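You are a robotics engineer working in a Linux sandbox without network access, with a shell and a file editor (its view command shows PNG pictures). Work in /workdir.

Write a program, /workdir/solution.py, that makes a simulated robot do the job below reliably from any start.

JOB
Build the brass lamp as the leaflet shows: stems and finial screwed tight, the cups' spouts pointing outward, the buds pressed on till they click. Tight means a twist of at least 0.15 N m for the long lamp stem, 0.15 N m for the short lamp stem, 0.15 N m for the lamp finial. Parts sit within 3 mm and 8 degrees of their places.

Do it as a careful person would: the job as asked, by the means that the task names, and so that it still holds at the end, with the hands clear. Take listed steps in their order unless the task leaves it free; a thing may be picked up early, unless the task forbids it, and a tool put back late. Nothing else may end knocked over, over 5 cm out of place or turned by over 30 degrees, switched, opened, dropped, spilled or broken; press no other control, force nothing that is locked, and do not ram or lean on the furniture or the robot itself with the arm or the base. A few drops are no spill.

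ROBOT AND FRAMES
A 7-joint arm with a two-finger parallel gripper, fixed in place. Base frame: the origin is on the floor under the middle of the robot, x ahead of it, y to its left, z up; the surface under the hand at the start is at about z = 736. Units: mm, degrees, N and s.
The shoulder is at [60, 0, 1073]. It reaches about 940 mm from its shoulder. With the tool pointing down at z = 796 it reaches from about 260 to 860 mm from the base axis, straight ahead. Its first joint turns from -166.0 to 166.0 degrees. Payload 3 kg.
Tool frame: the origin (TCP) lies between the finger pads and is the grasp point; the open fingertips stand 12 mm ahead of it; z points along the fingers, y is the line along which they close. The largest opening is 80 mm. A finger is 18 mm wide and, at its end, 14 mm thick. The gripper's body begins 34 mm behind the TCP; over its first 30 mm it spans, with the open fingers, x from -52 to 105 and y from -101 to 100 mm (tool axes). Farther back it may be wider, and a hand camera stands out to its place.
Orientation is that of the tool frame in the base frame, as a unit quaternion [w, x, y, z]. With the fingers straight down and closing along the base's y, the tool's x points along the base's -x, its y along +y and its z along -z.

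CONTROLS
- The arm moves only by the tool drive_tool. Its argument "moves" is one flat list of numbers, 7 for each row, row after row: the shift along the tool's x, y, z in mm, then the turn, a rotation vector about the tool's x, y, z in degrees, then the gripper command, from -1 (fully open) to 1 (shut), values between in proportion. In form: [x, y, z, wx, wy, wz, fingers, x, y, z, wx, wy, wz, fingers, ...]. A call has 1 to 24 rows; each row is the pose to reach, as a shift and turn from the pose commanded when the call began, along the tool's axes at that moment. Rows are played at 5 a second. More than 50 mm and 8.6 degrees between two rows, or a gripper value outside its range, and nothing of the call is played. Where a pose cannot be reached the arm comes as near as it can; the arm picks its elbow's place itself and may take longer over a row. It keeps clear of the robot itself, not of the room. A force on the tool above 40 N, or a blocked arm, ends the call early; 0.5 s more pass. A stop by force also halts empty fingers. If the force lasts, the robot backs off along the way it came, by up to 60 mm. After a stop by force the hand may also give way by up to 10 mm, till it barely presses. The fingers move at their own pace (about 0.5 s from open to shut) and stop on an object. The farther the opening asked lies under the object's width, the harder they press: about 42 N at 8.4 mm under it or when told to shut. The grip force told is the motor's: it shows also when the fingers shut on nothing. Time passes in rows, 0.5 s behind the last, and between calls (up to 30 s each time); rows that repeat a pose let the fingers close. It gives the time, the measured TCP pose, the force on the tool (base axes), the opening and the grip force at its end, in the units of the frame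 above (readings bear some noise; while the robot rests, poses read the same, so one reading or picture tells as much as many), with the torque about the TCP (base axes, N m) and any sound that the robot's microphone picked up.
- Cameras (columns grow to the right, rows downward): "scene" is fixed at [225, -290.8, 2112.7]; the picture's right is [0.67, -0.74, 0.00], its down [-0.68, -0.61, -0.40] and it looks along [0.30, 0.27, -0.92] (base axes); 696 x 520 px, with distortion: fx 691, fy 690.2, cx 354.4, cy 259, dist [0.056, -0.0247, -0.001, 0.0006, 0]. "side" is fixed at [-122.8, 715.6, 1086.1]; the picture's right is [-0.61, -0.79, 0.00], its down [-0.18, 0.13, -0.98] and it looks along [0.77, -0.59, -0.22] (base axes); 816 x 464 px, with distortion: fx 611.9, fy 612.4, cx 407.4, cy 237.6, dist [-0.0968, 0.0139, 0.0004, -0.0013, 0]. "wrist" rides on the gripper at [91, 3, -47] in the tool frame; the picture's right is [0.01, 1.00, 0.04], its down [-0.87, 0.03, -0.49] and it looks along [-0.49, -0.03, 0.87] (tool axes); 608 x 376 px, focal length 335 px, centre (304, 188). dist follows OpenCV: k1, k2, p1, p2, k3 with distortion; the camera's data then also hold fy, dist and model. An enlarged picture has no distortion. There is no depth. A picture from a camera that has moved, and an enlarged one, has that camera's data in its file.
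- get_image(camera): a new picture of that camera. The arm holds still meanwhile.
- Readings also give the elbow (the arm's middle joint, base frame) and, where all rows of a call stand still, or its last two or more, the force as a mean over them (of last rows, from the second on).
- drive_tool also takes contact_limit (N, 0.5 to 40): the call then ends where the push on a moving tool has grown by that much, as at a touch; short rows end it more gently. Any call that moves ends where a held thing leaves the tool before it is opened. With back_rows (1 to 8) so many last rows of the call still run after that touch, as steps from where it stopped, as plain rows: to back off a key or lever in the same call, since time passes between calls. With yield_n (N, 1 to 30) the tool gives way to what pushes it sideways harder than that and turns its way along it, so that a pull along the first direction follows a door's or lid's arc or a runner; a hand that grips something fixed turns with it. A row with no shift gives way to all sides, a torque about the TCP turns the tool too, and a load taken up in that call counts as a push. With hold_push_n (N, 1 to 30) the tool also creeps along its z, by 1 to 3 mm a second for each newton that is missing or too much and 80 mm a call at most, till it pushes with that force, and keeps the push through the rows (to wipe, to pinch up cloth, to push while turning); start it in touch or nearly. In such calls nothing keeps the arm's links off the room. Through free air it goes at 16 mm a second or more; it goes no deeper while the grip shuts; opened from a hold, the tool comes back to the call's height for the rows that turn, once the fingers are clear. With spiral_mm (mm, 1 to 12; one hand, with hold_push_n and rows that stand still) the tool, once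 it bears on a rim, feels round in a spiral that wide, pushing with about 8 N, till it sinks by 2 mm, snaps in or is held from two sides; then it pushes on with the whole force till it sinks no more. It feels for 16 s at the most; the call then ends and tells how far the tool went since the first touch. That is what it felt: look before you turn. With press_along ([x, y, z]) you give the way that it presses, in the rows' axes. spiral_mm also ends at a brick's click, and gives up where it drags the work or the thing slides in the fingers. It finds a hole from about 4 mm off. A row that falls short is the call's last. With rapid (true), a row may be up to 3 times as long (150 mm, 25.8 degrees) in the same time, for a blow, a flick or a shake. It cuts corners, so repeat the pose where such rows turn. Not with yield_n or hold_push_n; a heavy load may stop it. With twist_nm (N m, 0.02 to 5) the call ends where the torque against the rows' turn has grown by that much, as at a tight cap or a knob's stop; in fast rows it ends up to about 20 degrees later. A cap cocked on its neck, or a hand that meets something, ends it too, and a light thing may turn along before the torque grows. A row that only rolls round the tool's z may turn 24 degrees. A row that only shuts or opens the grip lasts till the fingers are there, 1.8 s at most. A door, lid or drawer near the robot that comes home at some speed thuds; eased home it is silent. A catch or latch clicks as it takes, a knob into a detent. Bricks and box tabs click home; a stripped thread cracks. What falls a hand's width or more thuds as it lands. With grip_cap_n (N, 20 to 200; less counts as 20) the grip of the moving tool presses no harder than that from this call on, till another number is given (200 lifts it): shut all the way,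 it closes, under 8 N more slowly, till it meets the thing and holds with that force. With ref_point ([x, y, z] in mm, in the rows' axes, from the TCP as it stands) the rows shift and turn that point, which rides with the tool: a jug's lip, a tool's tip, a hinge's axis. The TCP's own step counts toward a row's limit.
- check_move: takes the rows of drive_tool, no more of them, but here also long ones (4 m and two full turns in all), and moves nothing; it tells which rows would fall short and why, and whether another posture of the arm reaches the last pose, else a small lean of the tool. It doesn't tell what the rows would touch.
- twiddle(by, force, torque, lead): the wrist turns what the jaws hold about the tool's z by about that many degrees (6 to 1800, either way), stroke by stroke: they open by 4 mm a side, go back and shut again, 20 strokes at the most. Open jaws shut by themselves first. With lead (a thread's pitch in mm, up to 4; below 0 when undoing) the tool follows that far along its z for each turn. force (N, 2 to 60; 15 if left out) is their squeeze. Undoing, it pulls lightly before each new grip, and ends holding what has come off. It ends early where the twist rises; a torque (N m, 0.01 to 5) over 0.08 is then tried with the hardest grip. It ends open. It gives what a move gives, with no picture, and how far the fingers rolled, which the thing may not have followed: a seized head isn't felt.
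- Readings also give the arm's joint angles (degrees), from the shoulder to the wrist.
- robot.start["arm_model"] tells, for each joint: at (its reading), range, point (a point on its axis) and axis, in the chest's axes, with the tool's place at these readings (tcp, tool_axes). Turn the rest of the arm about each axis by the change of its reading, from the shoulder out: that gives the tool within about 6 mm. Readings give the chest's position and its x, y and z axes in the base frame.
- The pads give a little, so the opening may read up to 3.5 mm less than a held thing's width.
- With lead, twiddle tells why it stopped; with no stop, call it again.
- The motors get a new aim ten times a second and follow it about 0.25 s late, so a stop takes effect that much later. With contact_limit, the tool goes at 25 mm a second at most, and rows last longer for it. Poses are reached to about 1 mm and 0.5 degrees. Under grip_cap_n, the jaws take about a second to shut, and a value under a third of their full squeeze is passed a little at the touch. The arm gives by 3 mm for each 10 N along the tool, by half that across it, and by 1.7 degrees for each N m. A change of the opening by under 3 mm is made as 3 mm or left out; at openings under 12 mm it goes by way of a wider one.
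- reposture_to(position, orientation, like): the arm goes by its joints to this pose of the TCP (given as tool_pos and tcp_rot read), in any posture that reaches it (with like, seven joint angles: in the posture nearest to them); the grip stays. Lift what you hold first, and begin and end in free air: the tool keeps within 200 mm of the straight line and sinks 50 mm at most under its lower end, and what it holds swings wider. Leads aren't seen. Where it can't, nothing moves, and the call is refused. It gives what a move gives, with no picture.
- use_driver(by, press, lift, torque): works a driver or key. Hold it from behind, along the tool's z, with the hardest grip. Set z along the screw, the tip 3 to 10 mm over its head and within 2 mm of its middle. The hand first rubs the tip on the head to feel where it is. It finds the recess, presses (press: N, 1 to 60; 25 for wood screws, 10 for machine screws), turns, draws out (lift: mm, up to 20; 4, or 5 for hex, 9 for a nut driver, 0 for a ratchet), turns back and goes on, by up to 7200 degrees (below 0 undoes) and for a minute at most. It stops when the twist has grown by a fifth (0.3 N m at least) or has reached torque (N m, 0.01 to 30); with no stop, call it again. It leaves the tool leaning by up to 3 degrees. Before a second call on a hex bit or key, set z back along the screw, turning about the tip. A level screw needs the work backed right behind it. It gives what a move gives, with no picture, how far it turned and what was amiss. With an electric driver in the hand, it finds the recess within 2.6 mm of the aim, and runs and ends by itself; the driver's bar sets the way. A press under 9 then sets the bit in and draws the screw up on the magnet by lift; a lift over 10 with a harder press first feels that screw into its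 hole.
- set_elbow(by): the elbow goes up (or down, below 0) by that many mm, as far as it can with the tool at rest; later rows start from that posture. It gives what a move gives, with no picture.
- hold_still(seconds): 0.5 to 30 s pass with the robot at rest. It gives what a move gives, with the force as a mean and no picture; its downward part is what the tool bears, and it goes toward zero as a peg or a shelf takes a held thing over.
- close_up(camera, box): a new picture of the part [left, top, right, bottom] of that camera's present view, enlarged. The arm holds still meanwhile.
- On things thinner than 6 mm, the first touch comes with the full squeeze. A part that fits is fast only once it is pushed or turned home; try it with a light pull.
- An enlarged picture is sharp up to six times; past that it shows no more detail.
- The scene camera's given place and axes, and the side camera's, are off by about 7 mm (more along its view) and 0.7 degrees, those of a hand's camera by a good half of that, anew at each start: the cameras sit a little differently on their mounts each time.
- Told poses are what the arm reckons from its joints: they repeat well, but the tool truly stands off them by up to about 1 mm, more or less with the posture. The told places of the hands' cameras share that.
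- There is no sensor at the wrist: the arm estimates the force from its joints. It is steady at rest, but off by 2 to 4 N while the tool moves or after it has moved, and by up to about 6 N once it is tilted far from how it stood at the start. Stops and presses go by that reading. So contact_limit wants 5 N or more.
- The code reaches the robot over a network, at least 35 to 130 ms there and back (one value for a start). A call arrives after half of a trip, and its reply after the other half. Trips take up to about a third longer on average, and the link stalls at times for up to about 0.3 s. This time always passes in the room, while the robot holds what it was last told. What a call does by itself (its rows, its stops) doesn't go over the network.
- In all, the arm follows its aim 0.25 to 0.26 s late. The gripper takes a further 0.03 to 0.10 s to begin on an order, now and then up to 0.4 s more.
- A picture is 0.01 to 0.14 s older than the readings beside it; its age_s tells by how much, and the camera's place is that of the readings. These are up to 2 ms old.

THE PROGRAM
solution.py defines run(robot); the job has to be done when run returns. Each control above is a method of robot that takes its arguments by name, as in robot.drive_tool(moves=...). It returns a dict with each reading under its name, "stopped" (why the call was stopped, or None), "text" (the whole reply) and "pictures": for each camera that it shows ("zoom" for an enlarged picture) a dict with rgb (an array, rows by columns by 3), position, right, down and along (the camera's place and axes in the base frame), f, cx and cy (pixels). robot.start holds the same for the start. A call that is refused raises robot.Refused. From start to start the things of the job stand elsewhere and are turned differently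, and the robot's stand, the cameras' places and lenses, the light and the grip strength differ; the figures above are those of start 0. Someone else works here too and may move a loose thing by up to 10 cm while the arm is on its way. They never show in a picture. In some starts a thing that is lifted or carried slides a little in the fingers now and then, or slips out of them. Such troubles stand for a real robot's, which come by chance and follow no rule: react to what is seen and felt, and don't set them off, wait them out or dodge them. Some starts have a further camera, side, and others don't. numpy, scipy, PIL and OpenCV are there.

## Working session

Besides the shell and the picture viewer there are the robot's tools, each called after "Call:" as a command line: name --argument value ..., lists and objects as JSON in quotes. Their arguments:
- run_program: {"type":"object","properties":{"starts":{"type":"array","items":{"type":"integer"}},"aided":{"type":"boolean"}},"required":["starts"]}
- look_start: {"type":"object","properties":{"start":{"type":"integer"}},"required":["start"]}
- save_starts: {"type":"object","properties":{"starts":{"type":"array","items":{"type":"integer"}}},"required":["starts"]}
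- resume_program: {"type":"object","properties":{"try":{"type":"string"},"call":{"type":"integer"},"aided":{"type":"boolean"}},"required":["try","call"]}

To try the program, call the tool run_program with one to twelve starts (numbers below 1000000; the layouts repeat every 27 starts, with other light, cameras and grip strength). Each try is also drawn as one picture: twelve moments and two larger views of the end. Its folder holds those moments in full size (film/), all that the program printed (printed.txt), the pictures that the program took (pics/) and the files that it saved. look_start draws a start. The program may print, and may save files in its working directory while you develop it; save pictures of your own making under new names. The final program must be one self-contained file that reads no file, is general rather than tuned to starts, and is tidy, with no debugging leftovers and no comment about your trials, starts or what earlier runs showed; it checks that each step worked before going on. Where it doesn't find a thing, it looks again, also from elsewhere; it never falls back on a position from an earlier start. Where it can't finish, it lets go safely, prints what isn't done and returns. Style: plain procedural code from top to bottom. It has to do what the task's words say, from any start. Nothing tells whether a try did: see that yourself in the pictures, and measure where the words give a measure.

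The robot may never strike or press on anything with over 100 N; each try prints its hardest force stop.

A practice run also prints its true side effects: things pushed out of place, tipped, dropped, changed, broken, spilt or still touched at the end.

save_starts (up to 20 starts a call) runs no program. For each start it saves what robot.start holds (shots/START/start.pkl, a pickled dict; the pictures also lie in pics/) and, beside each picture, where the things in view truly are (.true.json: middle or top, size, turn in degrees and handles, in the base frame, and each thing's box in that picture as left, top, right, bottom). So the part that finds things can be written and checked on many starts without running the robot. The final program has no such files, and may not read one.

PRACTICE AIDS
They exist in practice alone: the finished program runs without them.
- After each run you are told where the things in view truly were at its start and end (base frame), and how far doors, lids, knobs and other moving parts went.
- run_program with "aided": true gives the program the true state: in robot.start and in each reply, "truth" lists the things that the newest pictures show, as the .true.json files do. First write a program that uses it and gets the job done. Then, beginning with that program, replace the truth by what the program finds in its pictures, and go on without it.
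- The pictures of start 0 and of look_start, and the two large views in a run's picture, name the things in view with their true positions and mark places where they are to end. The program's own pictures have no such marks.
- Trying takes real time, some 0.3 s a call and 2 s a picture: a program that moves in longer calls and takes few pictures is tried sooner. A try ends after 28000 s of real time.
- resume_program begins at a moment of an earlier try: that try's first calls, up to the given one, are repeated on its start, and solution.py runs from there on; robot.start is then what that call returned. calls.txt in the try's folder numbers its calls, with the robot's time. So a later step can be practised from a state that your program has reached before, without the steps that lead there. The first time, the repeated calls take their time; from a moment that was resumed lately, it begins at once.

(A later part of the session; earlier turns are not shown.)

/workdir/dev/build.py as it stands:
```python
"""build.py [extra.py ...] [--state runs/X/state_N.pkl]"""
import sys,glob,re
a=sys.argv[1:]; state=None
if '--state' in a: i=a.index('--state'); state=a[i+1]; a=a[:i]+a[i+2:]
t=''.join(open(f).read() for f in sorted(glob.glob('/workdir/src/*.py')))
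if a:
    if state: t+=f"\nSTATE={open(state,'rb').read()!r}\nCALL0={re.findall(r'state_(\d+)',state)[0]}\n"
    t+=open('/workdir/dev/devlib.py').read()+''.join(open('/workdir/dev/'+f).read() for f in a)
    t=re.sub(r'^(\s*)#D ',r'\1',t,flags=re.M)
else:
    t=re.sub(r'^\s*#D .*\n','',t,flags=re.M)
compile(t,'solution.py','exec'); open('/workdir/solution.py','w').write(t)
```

View /workdir/runs/037_start217/film.png

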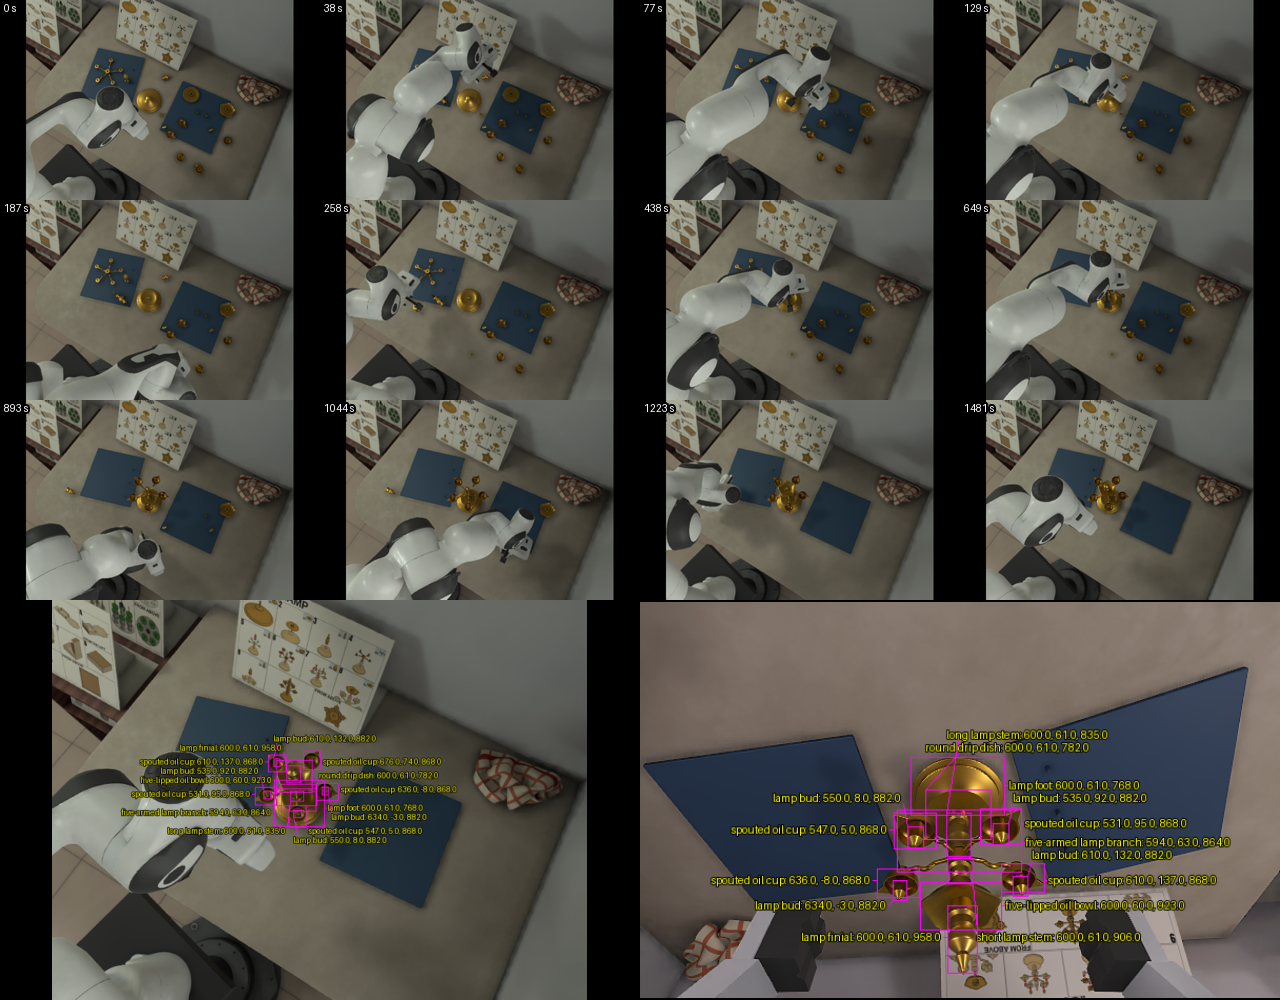

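```bash
cd /workdir && f=$(grep -l "twiddle.*passed its limit" runs/0{2[5-9],3[0-4]}_start*/log.txt); echo $f; grep -B5 -A3 "twiddle.*passed its limit" $f | cut -c1-520; echo; for d in runs/03[5-7]_start*; do echo -n "$(basename $d): "; python3 - $d <<'E'
import sys
L=[l.split() for l in open(sys.argv[1]+'/calls.txt')]
print([round(float(b[1])-float(a[1])) if b[3]=='twiddle' else '|' for a,b in zip(L,L[1:]) if b[3]=='twiddle' or a[3]=='twiddle'])
E
done
```

```text
runs/028_start173/log.txt
SCREW 970.0 975.7 None 
  #889 twiddle lead=1.25 by=1800 torque=0.25 -> t=1622.0 p=[493.3,424.4,972.5] F=[0.5,0.3,-0.1] mF=[0.42,0.42,0.27] T=[0.08,0.13,-0.03] op=40.9 gf=0.0 q=[86,22,-45,111,19,53,118] fingers rolled=900.0 strokes=6
SCREW 900.0 972.5 None 
  #890 twiddle lead=1.25 by=1800 torque=0.25 -> stopped=the twist at the wrist rose to the torque asked for t=1656.0 p=[493.4,424.9,971.6] F=[0.9,-0.9,0.2] mF=[0.87,-0.86,0.23] T=[0.24,0.28,-0.08] op=40.0 gf=0.0 q=[53,16,-9,112,3,51,-40] fingers rolled=235.0 strokes=4
SCREW 235.0 971.6 the twist at the wrist rose to the torque asked for 
  #891 twiddle lead=1.25 by=20 force=60 torque=0.35 -> stopped=the force on the tool passed its limit at 40 N (the readings are from after the stop); the commanded pose is now the measured one t=1656.8 p=[493.4,424.9,971.8] F=[0.9,-0.8,0.8] T=[0.23,0.29,-0.01] op=25.7 gf=37.8 q=[53,16,-9,112,3,51,-40] stops so far=1,the hardest at 40 N fingers rolled=0.0 strokes=0
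SCREW 0.0 971.8 the force on the tool passed its limit at 40 N (the readings are from after the stop); the commanded pose is now the measured one 
  #892 drive_tool n=4 to=[0.1,0.3,-70.0,0.0,0.0,0.0,0.4] -> t=1658.3 p=[493.1,424.8,1042.3] F=[0.2,1.5,0.8] T=[-0.14,0.11,0.09] op=25.7 gf=0.0 q=[52,11,-9,107,2,60,-39] stops so far=1,the hardest at 40 N
CHECKPOINT 892 built 16 cpu 85

035_start186: [60, 44, 14, '|', 66, 32, 12, '|', 69, 60, 22, 12, '|']
035_start187: [60, 44, 12, '|', 61, 44, 12, '|', 60, 60, 34, 12, '|']
035_start188: [61, 46, 13, '|', 59, 53, 11, '|', 60, 62, 35, 12, '|']
035_start189: [60, 44, 12, '|', 61, 45, 12, '|', 59, 59, 34, 12, '|']
035_start190: [59, 52, 12, '|', 68, 34, 11, '|', 59, 60, 35, 12, '|']
035_start191: [61, 47, 12, '|', 61, 45, 12, '|', 62, 62, 35, 12, '|']
035_start192: [61, 44, 5, '|', 62, 45, 12, '|', 59, 60, 34, 12, '|']
035_start193: [60, 44, 5, '|', 60, 45, 12, '|', 62, 61, 35, 12, '|']
035_start194: [60, 54, 5, '|', 60, 44, 12, '|', 59, 60, 34, 12, '|']
035_start195: [69, 32, 12, '|', 59, 43, 12, '|', 69, 76, 12, '|']
035_start196: [60, 44, 14, '|', 59, 44, 12, '|', 59, 60, 34, 12, '|']
035_start197: [61, 52, 12, '|', 69, 34, 12, '|', 59, 61, 34, 12, '|']
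036_start198: [69, 40, 6, '|', 70, 33, 6, '|', 69, 76, 12, '|']
036_start199: [59, 44, 13, '|', 69, 41, 6, '|', 59, 69, 23, 12, '|']
036_start200: [59, 56, 12, '|', 61, 45, 12, '|', 62, 62, 34, 12, '|']
036_start201: [61, 47, 5, '|', 60, 47, 12, '|', 60, 61, 35, 12, '|']
036_start202: [61, 46, 12, '|', 60, 44, 12, '|', 60, 61, 35, 12, '|']
036_start203: [60, 47, 12, '|', 60, 45, 12, '|', 59, 61, 34, 12, '|']
036_start204: [60, 44, 12, '|', 69, 33, 12, '|', 58, 59, 34, 12, '|']
036_start205: [59, 45, 5, '|', 69, 42, 14, '|', 69, 60, 23, 12, '|']
036_start206: [62, 45, 14, '|', 59, 45, 11, '|', 60, 60, 35, 12, '|']
036_start207: [59, 43, 5, '|', 68, 33, 5, '|', 70, 77, 12, '|']
036_start208: [60, 44, 12, '|', 61, 45, 12, '|', 59, 60, 34, 12, '|']
036_start209: [63, 45, 5, '|', 60, 45, 12, '|', 62, 61, 36, 12, '|']
037_start210: [60, 44, 13, '|', 68, 41, 5, '|', 68, 76, 12, '|']
037_start211: [60, 51, 13, '|', 60, 44, 11, '|', 60, 70, 23, 12, '|']
037_start212: [62, 46, 12, '|', 59, 45, 12, '|', 61, 62, 35, 12, '|']
037_start213: [69, 33, 5, '|', 68, 33, 12, '|', 68, 75, 12, '|']
037_start214: [62, 58, 6, '|', 61, 45, 12, '|', 61, 62, 42, 12, '|']
037_start215: [69, 34, 6, '|', 66, 33, 6, '|', 68, 59, 22, 12, '|']
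037_start216: [59, 42, 6, '|', 69, 33, 12, '|', 70, 76, 12, '|']
037_start217: [60, 44, 12, '|', 59, 44, 11, '|', 59, 60, 34, 12, '|']
037_start218: [60, 55, 12, '|', 68, 47, 12, '|']
037_start219: [61, 77, 5, '|', 62, 45, 12, '|', 59, 60, 34, 12, '|']
037_start220: [69, 42, 12, '|', 59, 44, 5, '|', 61, 60, 34, 12, '|']
037_start221: [60, 78, 12, '|', 61, 44, 12, '|', 59, 60, 34, 12, '|']
```

```bash
cd /workdir && f=$(grep -l "drive_tool.*passed its limit" runs/0{2[5-9],3[0-4]}_start*/log.txt); echo $f; grep -B4 -A2 "drive_tool.*passed its limit" $f | cut -c1-420; python3 dev/build.py none.py
```

```text
runs/025_start126/log.txt
  #40 close_up camera=wrist box=[0,59,357,280] -> 
calibrated [585.24  42.01 734.9 ] [  0.76  -0.6  -14.11] [-0.01 -0.37 -0.22] [0.95 0.86 0.98 0.99 0.97 0.97 0.94]
  #41 drive_tool n=15 to=[-56.8,-87.2,8.1,-2.0,-2.2,80.3,1.0] -> t=52.5 p=[584.7,48.1,863.1] F=[2.7,-1.8,1.6] T=[0.04,0.39,-0.18] op=0.0 gf=19.6 q=[-3,16,8,132,-3,31,3]
  #42 drive_tool contact_limit=7 n=8 to=[0.1,-0.1,38.0,0.1,0.1,-0.1,1.0] -> t=54.7 p=[584.4,48.1,825.0] F=[-0.4,-1.3,0.6] T=[0.1,-0.1,0.01] op=0.0 gf=19.0 q=[-2,21,7,131,-5,27,4]
  #43 drive_tool contact_limit=7 n=12 to=[-0.2,-0.1,24.0,0.1,-0.1,-0.1,1.0] -> stopped=stopped in row 8: the force on the tool passed its limit at 40 N (the readings are from after the stop); the commanded pose is now the measured one t=56.6 p=[584.7,47.7,814.5] F=[0.0,-1.5,0.6] T=[0.0,0.08,-0.15] op=0.0 gf=0.5 q=[-2,23,7,131,-5,25,4] stops so far=1,the hardest at 40 N
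  #44 drive_tool n=3 to=[0.0,0.6,-68.6,0.2,-0.1,-0.2,-1.0] -> t=57.8 p=[585.0,48.0,883.4] F=[0.3,0.1,-0.8] T=[-0.05,0.15,-0.17] op=80.0 gf=0.1 q=[-3,13,8,132,-3,34,3] stops so far=1,the hardest at 40 N
TOUCHED True 736.3 seen 734.9
```

Call:
run_program --starts '[217,192,222,223,224,225,226,227,228,229,230,231]'

```text
start 217: the program ran to its end; ended at 1574 s after 807 calls; force stops 0; side effects: none; picture: runs/039_start217/film.png
truly, at the start (base frame, mm): lamp foot middle [601.0, 64.0, 768.0], turned -68.0 degrees; round drip dish middle [773.0, -84.0, 750.0], turned 106.0 degrees; five-armed lamp branch middle [565.0, 337.0, 757.0], turned 158.0 degrees; five-lipped oil bowl middle [830.0, -277.0, 751.0], turned 108.0 degrees; spouted oil cup middle [538.0, -145.0, 750.0], turned -79.0 degrees; spouted oil cup middle [491.0, -244.0, 742.0], turned 49.0 degrees; spouted oil cup middle [506.0, -347.0, 742.0], turned 74.0 degrees; spouted oil cup middle [620.0, -151.0, 750.0], turned -100.0 degrees; spouted oil cup middle [709.0, -374.0, 742.0], turned -9.0 degrees; long lamp stem middle [507.0, 188.0, 758.0], turned 90.0 degrees; short lamp stem middle [607.0, 235.0, 779.0], turned 114.0 degrees; lamp finial middle [764.0, 82.0, 748.0], turned 55.0 degrees; lamp bud middle [690.0, -278.0, 750.0], turned -23.0 degrees; lamp bud middle [585.0, -38.0, 742.0], turned 26.0 degrees; lamp bud middle [720.0, -171.0, 753.0], turned 106.0 degrees; lamp bud middle [733.0, -219.0, 753.0], turned 106.0 degrees
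truly, at the end (base frame, mm): lamp foot middle [597.0, 60.0, 768.0], turned -78.0 degrees; round drip dish middle [597.0, 60.0, 782.0], turned 103.0 degrees; five-armed lamp branch middle [591.0, 63.0, 864.0], turned 64.0 degrees; five-lipped oil bowl middle [597.0, 60.0, 923.0], turned -5.0 degrees; spouted oil cup middle [633.0, -8.0, 868.0], turned -61.0 degrees; spouted oil cup middle [608.0, 136.0, 868.0], turned 81.0 degrees; spouted oil cup middle [544.0, 5.0, 868.0], turned -134.0 degrees; spouted oil cup middle [527.0, 95.0, 868.0], turned 154.0 degrees; spouted oil cup middle [673.0, 74.0, 868.0], turned 10.0 degrees; long lamp stem middle [597.0, 60.0, 835.0], turned 145.0 degrees; short lamp stem middle [596.0, 60.0, 906.0], turned 0.0 degrees; lamp finial middle [596.0, 60.0, 958.0], turned -109.0 degrees; lamp bud middle [607.0, 132.0, 882.0], turned -92.0 degrees; lamp bud middle [547.0, 8.0, 882.0], turned -134.0 degrees; lamp bud middle [532.0, 92.0, 882.0], turned -16.0 degrees; lamp bud middle [631.0, -3.0, 882.0], turned 160.0 degrees
The lamp is built.

start 192: the program ran to its end; ended at 1391 s after 785 calls; force stops 0; side effects: none; picture: runs/039_start192/film.png
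truly, at the start (base frame, mm): lamp foot middle [418.0, 464.0, 778.0], turned 33.0 degrees; round drip dish middle [683.0, 508.0, 761.0], turned 142.0 degrees; five-armed lamp branch middle [157.0, 785.0, 768.0], turned 165.0 degrees; five-lipped oil bowl middle [790.0, 424.0, 761.0], turned 142.0 degrees; spouted oil cup middle [579.0, 315.0, 760.0], turned -145.0 degrees; spouted oil cup middle [802.0, 240.0, 752.0], turned 39.0 degrees; spouted oil cup middle [538.0, 222.0, 752.0], turned 106.0 degrees; spouted oil cup middle [584.0, 390.0, 760.0], turned -122.0 degrees; spouted oil cup middle [706.0, 129.0, 752.0], turned -55.0 degrees; long lamp stem middle [373.0, 566.0, 760.0], turned -27.0 degrees; short lamp stem middle [254.0, 677.0, 765.0], turned 54.0 degrees; lamp finial middle [351.0, 731.0, 767.0], turned 133.0 degrees; lamp bud middle [612.0, 468.0, 764.0], turned 142.0 degrees; lamp bud middle [651.0, 437.0, 764.0], turned 142.0 degrees; lamp bud middle [691.0, 406.0, 764.0], turned 142.0 degrees; lamp bud middle [803.0, 289.0, 752.0], turned -59.0 degrees
truly, at the end (base frame, mm): lamp foot middle [417.0, 460.0, 778.0], turned 30.0 degrees; round drip dish middle [418.0, 461.0, 793.0], turned 53.0 degrees; five-armed lamp branch middle [410.0, 458.0, 875.0], turned 107.0 degrees; five-lipped oil bowl middle [790.0, 424.0, 761.0], turned 142.0 degrees; spouted oil cup middle [416.0, 383.0, 878.0], turned -90.0 degrees; spouted oil cup middle [768.0, 269.0, 759.0], turned 69.0 degrees; spouted oil cup middle [463.0, 522.0, 878.0], turned 53.0 degrees; spouted oil cup middle [490.0, 435.0, 878.0], turned -19.0 degrees; spouted oil cup middle [344.0, 437.0, 878.0], turned -163.0 degrees; long lamp stem middle [417.0, 460.0, 846.0], turned -51.0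 degrees; short lamp stem middle [417.0, 460.0, 916.0], turned -62.0 degrees; lamp finial middle [351.0, 731.0, 767.0], turned 133.0 degrees; lamp bud middle [41.0, 626.0, 756.0], turned 146.0 degrees; lamp bud middle [651.0, 437.0, 764.0], turned 142.0 degrees; lamp bud middle [691.0, 406.0, 764.0], turned 142.0 degrees; lamp bud middle [803.0, 289.0, 752.0], turned -59.0 degrees
Trying again: the cup left the fingers
Trying again: the hand couldn't get at the cup
Trying again: the hand couldn't get at the cup
Trying again: the hand couldn't get at the cup
Trying again: the hand couldn't get at the cup
Trying again: the hand couldn't get at the cup
Trying again: the hand couldn't get at the cup
Trying again: the hand couldn't get at the cup
Trying again: the hand couldn't get at the cup
Trying again: the hand couldn't get at the cup
Trying again: the hand couldn't get at the cup
Trying again: the hand couldn't get at the cup
Not done: a cup isn't mounted; a bud isn't mounted; a bud isn't mounted; a bud isn't mounted; a bud isn't mounted; a bud isn't mounted; a bowl isn't mounted; a finial isn't mounted

start 222: the program ran to its end; ended at 1740 s after 967 calls; force stops 0; side effects: none; picture: runs/039_start222/film.png
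truly, at the start (base frame, mm): lamp foot middle [567.0, 356.0, 769.0], turned 133.0 degrees; round drip dish middle [790.0, 253.0, 752.0], turned 125.0 degrees; five-armed lamp branch middle [502.0, 612.0, 759.0], turned -138.0 degrees; five-lipped oil bowl middle [923.0, 129.0, 752.0], turned 23.0 degrees; spouted oil cup middle [500.0, 67.0, 743.0], turned -118.0 degrees; spouted oil cup middle [690.0, 113.0, 751.0], turned -116.0 degrees; spouted oil cup middle [537.0, -21.0, 743.0], turned 97.0 degrees; spouted oil cup middle [666.0, 208.0, 751.0], turned 133.0 degrees; spouted oil cup middle [769.0, -56.0, 743.0], turned 36.0 degrees; long lamp stem middle [390.0, 498.0, 759.0], turned 163.0 degrees; short lamp stem middle [505.0, 484.0, 757.0], turned -143.0 degrees; lamp finial middle [695.0, 459.0, 750.0], turned -47.0 degrees; lamp bud middle [584.0, 188.0, 752.0], turned -157.0 degrees; lamp bud middle [794.0, 101.0, 752.0], turned -119.0 degrees; lamp bud middle [663.0, 247.0, 752.0], turned 60.0 degrees; lamp bud middle [879.0, 46.0, 744.0], turned -45.0 degrees
truly, at the end (base frame, mm): lamp foot middle [565.0, 352.0, 769.0], turned 133.0 degrees; round drip dish middle [564.0, 351.0, 784.0], turned 156.0 degrees; five-armed lamp branch middle [563.0, 345.0, 866.0], turned 165.0 degrees; five-lipped oil bowl middle [564.0, 352.0, 924.0], turned -121.0 degrees; spouted oil cup middle [630.0, 310.0, 869.0], turned -33.0 degrees; spouted oil cup middle [488.0, 347.0, 869.0], turned -177.0 degrees; spouted oil cup middle [624.0, 401.0, 869.0], turned 39.0 degrees; spouted oil cup middle [545.0, 277.0, 869.0], turned -104.0 degrees; spouted oil cup middle [536.0, 423.0, 869.0], turned 111.0 degrees; long lamp stem middle [565.0, 352.0, 837.0], turned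 -100.0 degrees; short lamp stem middle [565.0, 352.0, 907.0], turned -63.0 degrees; lamp finial middle [565.0, 352.0, 960.0], turned -13.0 degrees; lamp bud middle [493.0, 347.0, 884.0], turned 169.0 degrees; lamp bud middle [547.0, 282.0, 884.0], turned 55.0 degrees; lamp bud middle [626.0, 312.0, 884.0], turned -37.0 degrees; lamp bud middle [621.0, 397.0, 884.0], turned 145.0 degrees
Trying again: the finial left the fingers
The lamp is built.

start 223: the program ran to its end; ended at 1882 s after 1036 calls; force stops 1, the hardest at 40 N; side effects: none; picture: runs/039_start223/film.png
truly, at the start (base frame, mm): lamp foot middle [595.0, 57.0, 775.0], turned 8.0 degrees; round drip dish middle [800.0, -107.0, 757.0], turned 97.0 degrees; five-armed lamp branch middle [602.0, 449.0, 765.0], turned 89.0 degrees; five-lipped oil bowl middle [870.0, -298.0, 758.0], turned 21.0 degrees; spouted oil cup middle [548.0, -134.0, 753.0], turned -72.0 degrees; spouted oil cup middle [570.0, -367.0, 749.0], turned 31.0 degrees; spouted oil cup middle [570.0, -253.0, 757.0], turned -155.0 degrees; spouted oil cup middle [667.0, -130.0, 757.0], turned -106.0 degrees; spouted oil cup middle [669.0, -381.0, 749.0], turned -126.0 degrees; long lamp stem middle [528.0, 197.0, 765.0], turned 174.0 degrees; short lamp stem middle [635.0, 251.0, 786.0], turned 101.0 degrees; lamp finial middle [674.0, 220.0, 763.0], turned -22.0 degrees; lamp bud middle [722.0, -85.0, 760.0], turned 97.0 degrees; lamp bud middle [608.0, -64.0, 757.0], turned 84.0 degrees; lamp bud middle [531.0, -84.0, 749.0], turned -77.0 degrees; lamp bud middle [740.0, -233.0, 760.0], turned 97.0 degrees
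truly, at the end (base frame, mm): lamp foot middle [592.0, 57.0, 775.0], turned -10.0 degrees; round drip dish middle [592.0, 57.0, 789.0], turned 84.0 degrees; five-armed lamp branch middle [594.0, 64.0, 872.0], turned -13.0 degrees; five-lipped oil bowl middle [593.0, 56.0, 930.0], turned -82.0 degrees; spouted oil cup middle [670.0, 64.0, 875.0], turned 6.0 degrees; spouted oil cup middle [610.0, 132.0, 875.0], turned 77.0 degrees; spouted oil cup middle [623.0, -15.0, 875.0], turned -66.0 degrees; spouted oil cup middle [534.0, 6.0, 875.0], turned -139.0 degrees; spouted oil cup middle [527.0, 97.0, 875.0], turned 149.0 degrees; long lamp stem middle [592.0, 57.0, 842.0], turned 35.0 degrees; short lamp stem middle [592.0, 57.0, 913.0], turned -23.0 degrees; lamp finial middle [592.0, 57.0, 965.0], turned 165.0 degrees; lamp bud middle [531.0, 94.0, 889.0], turned 19.0 degrees; lamp bud middle [609.0, 127.0, 889.0], turned 99.0 degrees; lamp bud middle [621.0, -9.0, 889.0], turned 2.0 degrees; lamp bud middle [539.0, 10.0, 889.0], turned 176.0 degrees
Trying again: the fingers missed the bud
The lamp is built.

start 224: the program ran to its end; ended at 1729 s after 939 calls; force stops 0; side effects: none; picture: runs/039_start224/film.png
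truly, at the start (base frame, mm): lamp foot middle [596.0, 335.0, 771.0], turned -150.0 degrees; round drip dish middle [783.0, 213.0, 754.0], turned 120.0 degrees; five-armed lamp branch middle [458.0, 659.0, 761.0], turned 37.0 degrees; five-lipped oil bowl middle [852.0, 96.0, 754.0], turned 120.0 degrees; spouted oil cup middle [698.0, 109.0, 753.0], turned -40.0 degrees; spouted oil cup middle [789.0, -76.0, 745.0], turned 112.0 degrees; spouted oil cup middle [467.0, -48.0, 745.0], turned -141.0 degrees; spouted oil cup middle [539.0, 41.0, 745.0], turned 150.0 degrees; spouted oil cup middle [639.0, -146.0, 745.0], turned -137.0 degrees; long lamp stem middle [411.0, 415.0, 761.0], turned 81.0 degrees; short lamp stem middle [463.0, 486.0, 758.0], turned -76.0 degrees; lamp finial middle [561.0, 566.0, 760.0], turned -21.0 degrees; lamp bud middle [901.0, 44.0, 754.0], turned -64.0 degrees; lamp bud middle [728.0, 160.0, 757.0], turned 120.0 degrees; lamp bud middle [627.0, 185.0, 754.0], turned -139.0 degrees; lamp bud middle [593.0, 129.0, 754.0], turned 78.0 degrees
truly, at the end (base frame, mm): lamp foot middle [594.0, 333.0, 771.0], turned -160.0 degrees; round drip dish middle [594.0, 334.0, 786.0], turned 149.0 degrees; five-armed lamp branch middle [600.0, 337.0, 868.0], turned -53.0 degrees; five-lipped oil bowl middle [595.0, 333.0, 926.0], turned 18.0 degrees; spouted oil cup middle [517.0, 333.0, 871.0], turned -179.0 degrees; spouted oil cup middle [658.0, 289.0, 871.0], turned -35.0 degrees; spouted oil cup middle [569.0, 406.0, 871.0], turned 109.0 degrees; spouted oil cup middle [656.0, 379.0, 871.0], turned 37.0 degrees; spouted oil cup middle [571.0, 260.0, 871.0], turned -107.0 degrees; long lamp stem middle [594.0, 333.0, 839.0], turned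 -168.0 degrees; short lamp stem middle [594.0, 333.0, 909.0], turned -93.0 degrees; lamp finial middle [594.0, 333.0, 962.0], turned 172.0 degrees; lamp bud middle [652.0, 377.0, 886.0], turned -125.0 degrees; lamp bud middle [573.0, 265.0, 886.0], turned 69.0 degrees; lamp bud middle [522.0, 332.0, 886.0], turned -78.0 degrees; lamp bud middle [571.0, 401.0, 886.0], turned -43.0 degrees
Trying again: something has come to lie in the hand's way
Trying again: the finial left the fingers
The lamp is built.

start 225: the program ran to its end; ended at 2633 s after 1763 calls; force stops 0; side effects: lamp cup2 on the floor; picture: runs/039_start225/film.png
truly, at the start (base frame, mm): lamp foot middle [494.0, 315.0, 764.0], turned -90.0 degrees; round drip dish middle [765.0, 297.0, 747.0], turned 126.0 degrees; five-armed lamp branch middle [412.0, 693.0, 754.0], turned -98.0 degrees; five-lipped oil bowl middle [917.0, 161.0, 747.0], turned 167.0 degrees; spouted oil cup middle [655.0, 159.0, 746.0], turned 118.0 degrees; spouted oil cup middle [712.0, 62.0, 746.0], turned -144.0 degrees; spouted oil cup middle [695.0, -19.0, 744.0], turned -6.0 degrees; spouted oil cup middle [558.0, 173.0, 746.0], turned 86.0 degrees; spouted oil cup middle [782.0, 4.0, 738.0], turned -4.0 degrees; long lamp stem middle [437.0, 440.0, 746.0], turned 94.0 degrees; short lamp stem middle [427.0, 541.0, 752.0], turned -19.0 degrees; lamp finial middle [574.0, 645.0, 753.0], turned 171.0 degrees; lamp bud middle [633.0, 260.0, 747.0], turned 153.0 degrees; lamp bud middle [837.0, 133.0, 747.0], turned 94.0 degrees; lamp bud middle [744.0, 197.0, 750.0], turned 126.0 degrees; lamp bud middle [781.0, 115.0, 747.0], turned 133.0 degrees
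truly, at the end (base frame, mm): lamp foot middle [494.0, 309.0, 764.0], turned -93.0 degrees; round drip dish middle [494.0, 309.0, 779.0], turned 136.0 degrees; five-armed lamp branch middle [492.0, 302.0, 861.0], turned 165.0 degrees; five-lipped oil bowl middle [917.0, 161.0, 747.0], turned 167.0 degrees; spouted oil cup middle [474.0, 233.0, 864.0], turned -105.0 degrees; spouted oil cup middle [417.0, 305.0, 864.0], turned -177.0 degrees; spouted oil cup middle [252.0, 63.0, -2.0], turned 22.0 degrees; spouted oil cup middle [554.0, 357.0, 864.0], turned 38.0 degrees; spouted oil cup middle [559.0, 266.0, 864.0], turned -32.0 degrees; long lamp stem middle [494.0, 309.0, 832.0], turned -178.0 degrees; short lamp stem middle [494.0, 309.0, 902.0], turned -71.0 degrees; lamp finial middle [574.0, 645.0, 753.0], turned 171.0 degrees; lamp bud middle [633.0, 260.0, 747.0], turned 153.0 degrees; lamp bud middle [837.0, 133.0, 747.0], turned 94.0 degrees; lamp bud middle [744.0, 197.0, 750.0], turned 126.0 degrees; lamp bud middle [781.0, 115.0, 747.0], turned 133.0 degrees
Trying again: the fingers missed the dish
Trying again: the cup left the fingers
Trying again: no cup is to be found
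Trying again: no cup is to be found
Trying again: no cup is to be found
Trying again: no cup is to be found
Trying again: no cup is to be found
Trying again: no cup is to be found
Trying again: no cup is to be found
Trying again: no cup is to be found
Trying again: no cup is to be found
Trying again: no cup is to be found
Trying again: no cup is to be found
Not done: a cup isn't mounted; a bud isn't mounted; a bud isn't mounted; a bud isn't mounted; a bud isn't mounted; a bud isn't mounted; a bowl isn't mounted; a finial isn't mounted

start 226: the program ran to its end; ended at 1965 s after 1106 calls; force stops 0; side effects: none; picture: runs/039_start226/film.png
truly, at the start (base frame, mm): lamp foot middle [690.0, -18.0, 783.0], turned 88.0 degrees; round drip dish middle [754.0, -214.0, 765.0], turned 87.0 degrees; five-armed lamp branch middle [713.0, 319.0, 773.0], turned 2.0 degrees; five-lipped oil bowl middle [786.0, -428.0, 765.0], turned -82.0 degrees; spouted oil cup middle [489.0, -253.0, 757.0], turned -31.0 degrees; spouted oil cup middle [608.0, -384.0, 765.0], turned 54.0 degrees; spouted oil cup middle [571.0, -463.0, 757.0], turned -27.0 degrees; spouted oil cup middle [604.0, -194.0, 765.0], turned -52.0 degrees; spouted oil cup middle [336.0, -278.0, 757.0], turned -137.0 degrees; long lamp stem middle [545.0, 155.0, 773.0], turned 72.0 degrees; short lamp stem middle [622.0, 142.0, 794.0], turned 174.0 degrees; lamp finial middle [772.0, 113.0, 772.0], turned 27.0 degrees; lamp bud middle [711.0, -344.0, 765.0], turned 122.0 degrees; lamp bud middle [639.0, -265.0, 765.0], turned 47.0 degrees; lamp bud middle [546.0, -172.0, 765.0], turned 92.0 degrees; lamp bud middle [544.0, -136.0, 765.0], turned 114.0 degrees
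truly, at the end (base frame, mm): lamp foot middle [687.0, -18.0, 783.0], turned 82.0 degrees; round drip dish middle [687.0, -17.0, 797.0], turned 81.0 degrees; five-armed lamp branch middle [694.0, -18.0, 880.0], turned -91.0 degrees; five-lipped oil bowl middle [686.0, -17.0, 938.0], turned 126.0 degrees; spouted oil cup middle [712.0, 55.0, 883.0], turned 73.0 degrees; spouted oil cup middle [625.0, -63.0, 883.0], turned -145.0 degrees; spouted oil cup middle [764.0, -19.0, 883.0], turned -1.0 degrees; spouted oil cup middle [625.0, 28.0, 883.0], turned 144.0 degrees; spouted oil cup middle [711.0, -91.0, 883.0], turned -73.0 degrees; long lamp stem middle [687.0, -18.0, 850.0], turned 178.0 degrees; short lamp stem middle [687.0, -18.0, 921.0], turned 69.0 degrees; lamp finial middle [687.0, -18.0, 973.0], turned 169.0 degrees; lamp bud middle [709.0, -86.0, 898.0], turned -92.0 degrees; lamp bud middle [629.0, -60.0, 898.0], turned 15.0 degrees; lamp bud middle [710.0, 50.0, 898.0], turned 69.0 degrees; lamp bud middle [759.0, -19.0, 898.0], turned 21.0 degrees
Trying again: the dish left the fingers
Trying again: the fingers missed the finial
Trying again: the short stem left the fingers
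Trying again: the bud left the fingers
The lamp is built.

start 227: the program ran to its end; ended at 1801 s after 1001 calls; force stops 0; side effects: none; picture: runs/039_start227/film.png
truly, at the start (base frame, mm): lamp foot middle [494.0, 427.0, 765.0], turned 127.0 degrees; round drip dish middle [714.0, 348.0, 748.0], turned 127.0 degrees; five-armed lamp branch middle [333.0, 759.0, 755.0], turned 148.0 degrees; five-lipped oil bowl middle [796.0, 239.0, 748.0], turned 127.0 degrees; spouted oil cup middle [582.0, 177.0, 747.0], turned 23.0 degrees; spouted oil cup middle [675.0, 190.0, 747.0], turned -31.0 degrees; spouted oil cup middle [566.0, 29.0, 739.0], turned 76.0 degrees; spouted oil cup middle [584.0, 279.0, 747.0], turned -103.0 degrees; spouted oil cup middle [759.0, 49.0, 739.0], turned -105.0 degrees; long lamp stem middle [272.0, 478.0, 747.0], turned 132.0 degrees; short lamp stem middle [432.0, 527.0, 751.0], turned -122.0 degrees; lamp finial middle [576.0, 521.0, 746.0], turned 87.0 degrees; lamp bud middle [742.0, 139.0, 748.0], turned -43.0 degrees; lamp bud middle [759.0, 187.0, 748.0], turned -166.0 degrees; lamp bud middle [817.0, 179.0, 748.0], turned -43.0 degrees; lamp bud middle [900.0, 177.0, 739.0], turned 41.0 degrees
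truly, at the end (base frame, mm): lamp foot middle [492.0, 425.0, 765.0], turned 123.0 degrees; round drip dish middle [492.0, 426.0, 780.0], turned 91.0 degrees; five-armed lamp branch middle [489.0, 431.0, 862.0], turned 31.0 degrees; five-lipped oil bowl middle [493.0, 425.0, 920.0], turned 29.0 degrees; spouted oil cup middle [543.0, 483.0, 865.0], turned 49.0 degrees; spouted oil cup middle [417.0, 408.0, 865.0], turned -167.0 degrees; spouted oil cup middle [453.0, 491.0, 865.0], turned 121.0 degrees; spouted oil cup middle [563.0, 394.0, 865.0], turned -23.0 degrees; spouted oil cup middle [486.0, 348.0, 865.0], turned -95.0 degrees; long lamp stem middle [492.0, 425.0, 833.0], turned -163.0 degrees; short lamp stem middle [492.0, 425.0, 903.0], turned 114.0 degrees; lamp finial middle [492.0, 425.0, 955.0], turned -64.0 degrees; lamp bud middle [422.0, 409.0, 880.0], turned -152.0 degrees; lamp bud middle [456.0, 487.0, 880.0], turned 148.0 degrees; lamp bud middle [486.0, 353.0, 880.0], turned -80.0 degrees; lamp bud middle [540.0, 479.0, 880.0], turned 84.0 degrees
Trying again: the fingers missed the cup
The lamp is built.

start 228: the program ran to its end; ended at 1758 s after 951 calls; force stops 1, the hardest at 40 N; side effects: none; picture: runs/039_start228/film.png
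truly, at the start (base frame, mm): lamp foot middle [326.0, 627.0, 772.0], turned 160.0 degrees; round drip dish middle [558.0, 614.0, 754.0], turned 147.0 degrees; five-armed lamp branch middle [61.0, 818.0, 762.0], turned -53.0 degrees; five-lipped oil bowl middle [744.0, 538.0, 755.0], turned 72.0 degrees; spouted oil cup middle [459.0, 404.0, 754.0], turned -175.0 degrees; spouted oil cup middle [544.0, 353.0, 754.0], turned 172.0 degrees; spouted oil cup middle [559.0, 245.0, 746.0], turned 157.0 degrees; spouted oil cup middle [457.0, 508.0, 754.0], turned -6.0 degrees; spouted oil cup middle [660.0, 293.0, 746.0], turned -104.0 degrees; long lamp stem middle [153.0, 553.0, 753.0], turned 172.0 degrees; short lamp stem middle [189.0, 694.0, 783.0], turned -148.0 degrees; lamp finial middle [408.0, 761.0, 752.0], turned -118.0 degrees; lamp bud middle [643.0, 450.0, 754.0], turned -98.0 degrees; lamp bud middle [533.0, 541.0, 757.0], turned 147.0 degrees; lamp bud middle [575.0, 513.0, 757.0], turned 147.0 degrees; lamp bud middle [617.0, 486.0, 757.0], turned 147.0 degrees
truly, at the end (base frame, mm): lamp foot middle [326.0, 626.0, 772.0], turned 155.0 degrees; round drip dish middle [326.0, 626.0, 786.0], turned 156.0 degrees; five-armed lamp branch middle [328.0, 619.0, 869.0], turned -163.0 degrees; five-lipped oil bowl middle [326.0, 627.0, 927.0], turned -160.0 degrees; spouted oil cup middle [349.0, 552.0, 872.0], turned -73.0 degrees; spouted oil cup middle [264.0, 672.0, 872.0], turned 143.0 degrees; spouted oil cup middle [351.0, 699.0, 872.0], turned 71.0 degrees; spouted oil cup middle [263.0, 581.0, 872.0], turned -144.0 degrees; spouted oil cup middle [403.0, 625.0, 872.0], turned -1.0 degrees; long lamp stem middle [326.0, 626.0, 839.0], turned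 -4.0 degrees; short lamp stem middle [326.0, 626.0, 910.0], turned 104.0 degrees; lamp finial middle [326.0, 626.0, 962.0], turned 5.0 degrees; lamp bud middle [269.0, 669.0, 887.0], turned 169.0 degrees; lamp bud middle [348.0, 557.0, 887.0], turned -167.0 degrees; lamp bud middle [398.0, 625.0, 887.0], turned -80.0 degrees; lamp bud middle [268.0, 584.0, 887.0], turned 29.0 degrees
Trying again: the dish left the fingers
Trying again: a move was cut short: stopped in row 1: the force on the tool passed its limit at 40 N (the readings are from after the stop); the commanded pose is now the measured one
Trying again: a move was cut short: stopped in row 1: the held thing left the tool; the commanded pose is now the measured one
Trying again: the finial left the fingers
Trying again: the bud isn't where it was
The lamp is built.

start 229: the program ran to its end; ended at 1587 s after 795 calls; force stops 0; side effects: none; picture: runs/039_start229/film.png
truly, at the start (base frame, mm): lamp foot middle [564.0, 390.0, 764.0], turned 132.0 degrees; round drip dish middle [783.0, 311.0, 747.0], turned 127.0 degrees; five-armed lamp branch middle [360.0, 705.0, 754.0], turned -176.0 degrees; five-lipped oil bowl middle [917.0, 195.0, 747.0], turned 139.0 degrees; spouted oil cup middle [494.0, 109.0, 738.0], turned 115.0 degrees; spouted oil cup middle [740.0, -49.0, 738.0], turned -48.0 degrees; spouted oil cup middle [687.0, 67.0, 746.0], turned 30.0 degrees; spouted oil cup middle [688.0, 205.0, 746.0], turned 130.0 degrees; spouted oil cup middle [566.0, 16.0, 738.0], turned -63.0 degrees; long lamp stem middle [374.0, 419.0, 746.0], turned 154.0 degrees; short lamp stem middle [468.0, 532.0, 775.0], turned 14.0 degrees; lamp finial middle [685.0, 453.0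, 745.0], turned 64.0 degrees; lamp bud middle [705.0, 291.0, 750.0], turned 127.0 degrees; lamp bud middle [618.0, 235.0, 747.0], turned 13.0 degrees; lamp bud middle [582.0, 292.0, 739.0], turned -52.0 degrees; lamp bud middle [796.0, 172.0, 750.0], turned 127.0 degrees
truly, at the end (base frame, mm): lamp foot middle [563.0, 385.0, 764.0], turned 117.0 degrees; round drip dish middle [563.0, 385.0, 779.0], turned 128.0 degrees; five-armed lamp branch middle [557.0, 384.0, 861.0], turned 93.0 degrees; five-lipped oil bowl middle [563.0, 384.0, 919.0], turned 24.0 degrees; spouted oil cup middle [624.0, 433.0, 864.0], turned 38.0 degrees; spouted oil cup middle [487.0, 380.0, 864.0], turned -177.0 degrees; spouted oil cup middle [536.0, 456.0, 864.0], turned 111.0 degrees; spouted oil cup middle [543.0, 309.0, 864.0], turned -105.0 degrees; spouted oil cup middle [628.0, 342.0, 864.0], turned -34.0 degrees; long lamp stem middle [563.0, 385.0, 832.0], turned -156.0 degrees; short lamp stem middle [563.0, 385.0, 902.0], turned -72.0 degrees; lamp finial middle [563.0, 385.0, 955.0], turned -79.0 degrees; lamp bud middle [624.0, 345.0, 879.0], turned -154.0 degrees; lamp bud middle [538.0, 452.0, 879.0], turned 124.0 degrees; lamp bud middle [545.0, 315.0, 879.0], turned -57.0 degrees; lamp bud middle [492.0, 381.0, 879.0], turned 17.0 degrees
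The lamp is built.

start 230: the program ran to its end; ended at 1717 s after 930 calls; force stops 2, the hardest at 40 N; side effects: none; picture: runs/039_start230/film.png
truly, at the start (base frame, mm): lamp foot middle [211.0, 625.0, 772.0], turned 164.0 degrees; round drip dish middle [424.0, 698.0, 755.0], turned 166.0 degrees; five-armed lamp branch middle [-121.0, 796.0, 762.0], turned -159.0 degrees; five-lipped oil bowl middle [604.0, 702.0, 755.0], turned 31.0 degrees; spouted oil cup middle [350.0, 513.0, 754.0], turned -59.0 degrees; spouted oil cup middle [591.0, 415.0, 748.0], turned -12.0 degrees; spouted oil cup middle [521.0, 456.0, 754.0], turned -91.0 degrees; spouted oil cup middle [371.0, 583.0, 754.0], turned 174.0 degrees; spouted oil cup middle [634.0, 517.0, 746.0], turned 178.0 degrees; long lamp stem middle [70.0, 542.0, 754.0], turned 99.0 degrees; short lamp stem middle [-42.0, 694.0, 760.0], turned 176.0 degrees; lamp finial middle [72.0, 778.0, 761.0], turned 20.0 degrees; lamp bud middle [376.0, 633.0, 758.0], turned 166.0 degrees; lamp bud middle [433.0, 578.0, 755.0], turned 29.0 degrees; lamp bud middle [303.0, 557.0, 747.0], turned -98.0 degrees; lamp bud middle [558.0, 633.0, 755.0], turned 19.0 degrees
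truly, at the end (base frame, mm): lamp foot middle [218.0, 614.0, 772.0], turned 143.0 degrees; round drip dish middle [218.0, 615.0, 787.0], turned 124.0 degrees; five-armed lamp branch middle [219.0, 621.0, 869.0], turned -16.0 degrees; five-lipped oil bowl middle [218.0, 614.0, 927.0], turned -80.0 degrees; spouted oil cup middle [154.0, 658.0, 872.0], turned 146.0 degrees; spouted oil cup middle [295.0, 618.0, 872.0], turned 3.0 degrees; spouted oil cup middle [245.0, 542.0, 872.0], turned -70.0 degrees; spouted oil cup middle [239.0, 689.0, 872.0], turned 75.0 degrees; spouted oil cup middle [157.0, 566.0, 872.0], turned -143.0 degrees; long lamp stem middle [218.0, 614.0, 840.0], turned 40.0 degrees; short lamp stem middle [218.0, 614.0, 910.0], turned -38.0 degrees; lamp finial middle [218.0, 614.0, 963.0], turned -170.0 degrees; lamp bud middle [161.0, 570.0, 887.0], turned 61.0 degrees; lamp bud middle [237.0, 684.0, 887.0], turned 64.0 degrees; lamp bud middle [289.0, 617.0, 887.0], turned 19.0 degrees; lamp bud middle [158.0, 655.0, 887.0], turned -29.0 degrees
Trying again: the fingers missed the bud
The lamp is built.

start 231: the program ran to its end; ended at 1599 s after 859 calls; force stops 0; side effects: none; picture: runs/039_start231/film.png
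truly, at the start (base frame, mm): lamp foot middle [561.0, 116.0, 778.0], turned -21.0 degrees; round drip dish middle [761.0, 9.0, 761.0], turned 105.0 degrees; five-armed lamp branch middle [528.0, 536.0, 768.0], turned -32.0 degrees; five-lipped oil bowl middle [805.0, -167.0, 761.0], turned 76.0 degrees; spouted oil cup middle [463.0, -88.0, 752.0], turned 5.0 degrees; spouted oil cup middle [567.0, -154.0, 760.0], turned -20.0 degrees; spouted oil cup middle [648.0, -83.0, 760.0], turned 14.0 degrees; spouted oil cup middle [620.0, -11.0, 760.0], turned -3.0 degrees; spouted oil cup middle [695.0, -278.0, 752.0], turned 161.0 degrees; long lamp stem middle [443.0, 304.0, 768.0], turned -78.0 degrees; short lamp stem middle [501.0, 371.0, 766.0], turned 152.0 degrees; lamp finial middle [725.0, 194.0, 759.0], turned -19.0 degrees; lamp bud middle [680.0, 20.0, 764.0], turned 105.0 degrees; lamp bud middle [706.0, -167.0, 761.0], turned -28.0 degrees; lamp bud middle [729.0, -205.0, 761.0], turned -69.0 degrees; lamp bud middle [719.0, -125.0, 764.0], turned 105.0 degrees
truly, at the end (base frame, mm): lamp foot middle [556.0, 119.0, 778.0], turned -24.0 degrees; round drip dish middle [558.0, 119.0, 793.0], turned -11.0 degrees; five-armed lamp branch middle [561.0, 113.0, 875.0], turned -144.0 degrees; five-lipped oil bowl middle [557.0, 119.0, 933.0], turned 0.0 degrees; spouted oil cup middle [557.0, 196.0, 878.0], turned 90.0 degrees; spouted oil cup middle [601.0, 56.0, 878.0], turned -53.0 degrees; spouted oil cup middle [630.0, 142.0, 878.0], turned 17.0 degrees; spouted oil cup middle [511.0, 56.0, 878.0], turned -126.0 degrees; spouted oil cup middle [483.0, 143.0, 878.0], turned 160.0 degrees; long lamp stem middle [556.0, 119.0, 846.0], turned -43.0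 degrees; short lamp stem middle [556.0, 119.0, 916.0], turned 92.0 degrees; lamp finial middle [556.0, 119.0, 969.0], turned 123.0 degrees; lamp bud middle [488.0, 141.0, 893.0], turned -11.0 degrees; lamp bud middle [598.0, 60.0, 893.0], turned -71.0 degrees; lamp bud middle [557.0, 190.0, 893.0], turned 89.0 degrees; lamp bud middle [514.0, 60.0, 893.0], turned -131.0 degrees
The lamp is built.
```

```bash
cd /workdir && python3 dev/build.py && for s in 223 228 230; do echo == $s; grep -B3 -A1 "passed its limit" runs/039_start$s/log.txt | sed -E 's/\(the readings[^)]*\); the commanded pose is now the measured one//; s/ T=\[[^]]*\]//' | cut -c1-300; done
```

```text
== 223
calibrated [596.13  57.2  743.05] [ 1.14  0.85 -3.56] [-0.21 -0.2  -0.25] [0.95 0.88 0.94 0.97 0.95 0.96 0.94]
  #39 drive_tool n=15 to=[-46.3,-104.0,27.0,3.5,4.2,80.0,1.0] -> t=51.9 p=[595.2,63.2,870.9] F=[-0.9,-2.4,1.6] mF=[-0.45,-1.94,1.49] op=0.0 gf=34.0 q=[-11,17,17,129,-9,34,7]
  #40 drive_tool contact_limit=7 n=8 to=[-0.2,0.0,38.9,-0.0,-0.1,-0.0,1.0] -> t=54.0 p=[595.3,63.3,832.4] F=[-0.1,0.4,1.1] op=0.0 gf=33.7 q=[-9,22,15,129,-12,29,9]
  #41 drive_tool contact_limit=7 n=23 to=[-0.1,-0.0,22.1,-0.1,-0.1,-0.0,1.0] -> stopped=stopped in row 15: the force on the tool passed its limit at 40 N  t=57.6 p=[595.9,63.0,820.4] F=[-1.0,-0.7,1.3] op=0.0 gf=0.0 q=[-9,24,15,128,-13,28,10] stops so far=1,the hardest at 40 N
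  #42 drive_tool n=3 to=[0.7,-0.1,-70.9,-0.2,-0.2,-0.0,-1.0] -> t=58.8 p=[595.4,63.3,891.8] F=[-0.5,0.8,-1.6] op=79.8 gf=0.1 q=[-11,14,18,129,-7,36,6] stops so far=1,the hardest at 40 N
== 228
  #98 get_image camera=wrist -> 
LAMP [325.67 627.11 738.09] [ 0.19 -0.01  0.12] turn 0.0 score 0.97
  #99 drive_tool contact_limit=7 n=16 to=[-0.3,0.0,78.9,-0.0,0.0,-0.0,0.2] -> t=147.9 p=[325.8,627.6,799.1] F=[1.3,0.6,1.5] op=34.0 gf=0.0 q=[79,45,-13,94,15,41,71]
  #100 drive_tool n=2 to=[0.0,0.0,0.0,0.0,0.0,0.0,1.0] -> stopped=stopped in row 1: the force on the tool passed its limit at 40 N  t=148.7 p=[325.6,627.1,799.0] F=[1.2,-0.5,0.9] mF=[0.82,-0.45,3.08] op=7.4 gf=30.8 q=[79,45,-13,94,15,42,71] stops so far=1,the hardest at 40 N
MISHAP a move was cut short: stopped in row 1: the force on the tool passed its limit at 40 N  ['recover', 'reclaim', 'take_hold', 'set_jaws', 'play']
  #101 drive_tool n=2 to=[0.0,0.0,0.0,0.0,0.0,0.0,0.7] -> stopped=stopped in row 1: the held thing left the tool; the commanded pose is now the measured one t=149.3 p=[325.6,627.1,798.9] F=[1.3,0.9,1.1] mF=[1.3,0.95,0.93] op=17.4 gf=0.1 q=[79,45,-13,94,15,41,71] stops so far=1,the hardest at 40 N
== 230
  #542 get_image camera=wrist -> 
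SET DOWN cup {'p': array([ 30.26, 398.5 , 756.63]), 'width': 39.0, 'spot': array([ 31.24, 398.86, 739.7 ]), 'regrasps': 0, 'cost': 47.15658046722097, 'jaws': 51.0} lean 20.00000000000003 tilt 2.0336437149416646
  #543 drive_tool contact_limit=7 n=12 to=[19.8,-0.0,54.2,0.0,-0.0,-0.0,1.0] -> t=1021.6 p=[31.2,399.0,768.7] F=[1.0,-0.4,-1.3] op=37.0 gf=42.6 q=[61,22,27,148,23,21,-134]
  #544 drive_tool contact_limit=7 n=22 to=[14.0,0.0,39.6,0.0,-0.0,-0.0,1.0] -> stopped=stopped in row 8: the force on the tool passed its limit at 40 N  t=1023.7 p=[30.8,399.0,756.6] F=[2.1,-1.1,-0.1] op=37.0 gf=42.9 q=[61,24,26,147,22,19,-134] stops so far=1,the hardest at 40 N
   touch [ 0.54  0.5  -0.03]
--
  #913 twiddle by=1800 torque=0.25 lead=1.25 -> t=1596.0 p=[218.2,614.4,966.4] F=[1.6,-0.2,-0.9] mF=[1.58,-0.28,-0.99] op=40.9 gf=0.1 q=[65,20,11,106,-4,51,109] stops so far=1,the hardest at 40 N fingers rolled=940.0 strokes=6
  #914 twiddle by=1800 torque=0.25 lead=1.25 -> t=1657.7 p=[217.9,614.5,962.6] F=[1.6,-1.1,-0.1] mF=[1.61,-1.0,0.0] op=40.9 gf=0.1 q=[62,21,14,106,-7,52,101] stops so far=1,the hardest at 40 N fingers rolled=890.0 strokes=6
  #915 twiddle by=1800 torque=0.25 lead=1.25 -> stopped=the twist at the wrist rose to the torque asked for t=1693.4 p=[218.1,614.2,961.5] F=[-0.3,-1.3,-0.8] mF=[-0.42,-1.33,-0.8] op=40.3 gf=0.0 q=[44,25,34,106,-17,53,-22] stops so far=1,the hardest at 40 N fingers rolled=285.0 strokes=4
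  #916 twiddle by=20 force=60 torque=0.35 lead=1.25 -> stopped=the force on the tool passed its limit at 40 N  t=1694.2 p=[218.1,614.2,961.6] F=[-0.3,-1.0,-1.0] op=36.1 gf=0.0 q=[44,25,34,106,-17,53,-22] stops so far=2,the hardest at 40 N fingers rolled=0.0 strokes=0
  #917 drive_tool n=2 to=[0.0,0.0,0.0,0.0,0.0,0.0,-0.1] -> t=1695.4 p=[218.1,614.2,961.6] F=[-0.3,-1.1,-1.1] mF=[-0.3,-1.12,-1.08] op=44.1 gf=0.0 q=[44,25,34,106,-17,53,-22] stops so far=2,the hardest at 40 N
```

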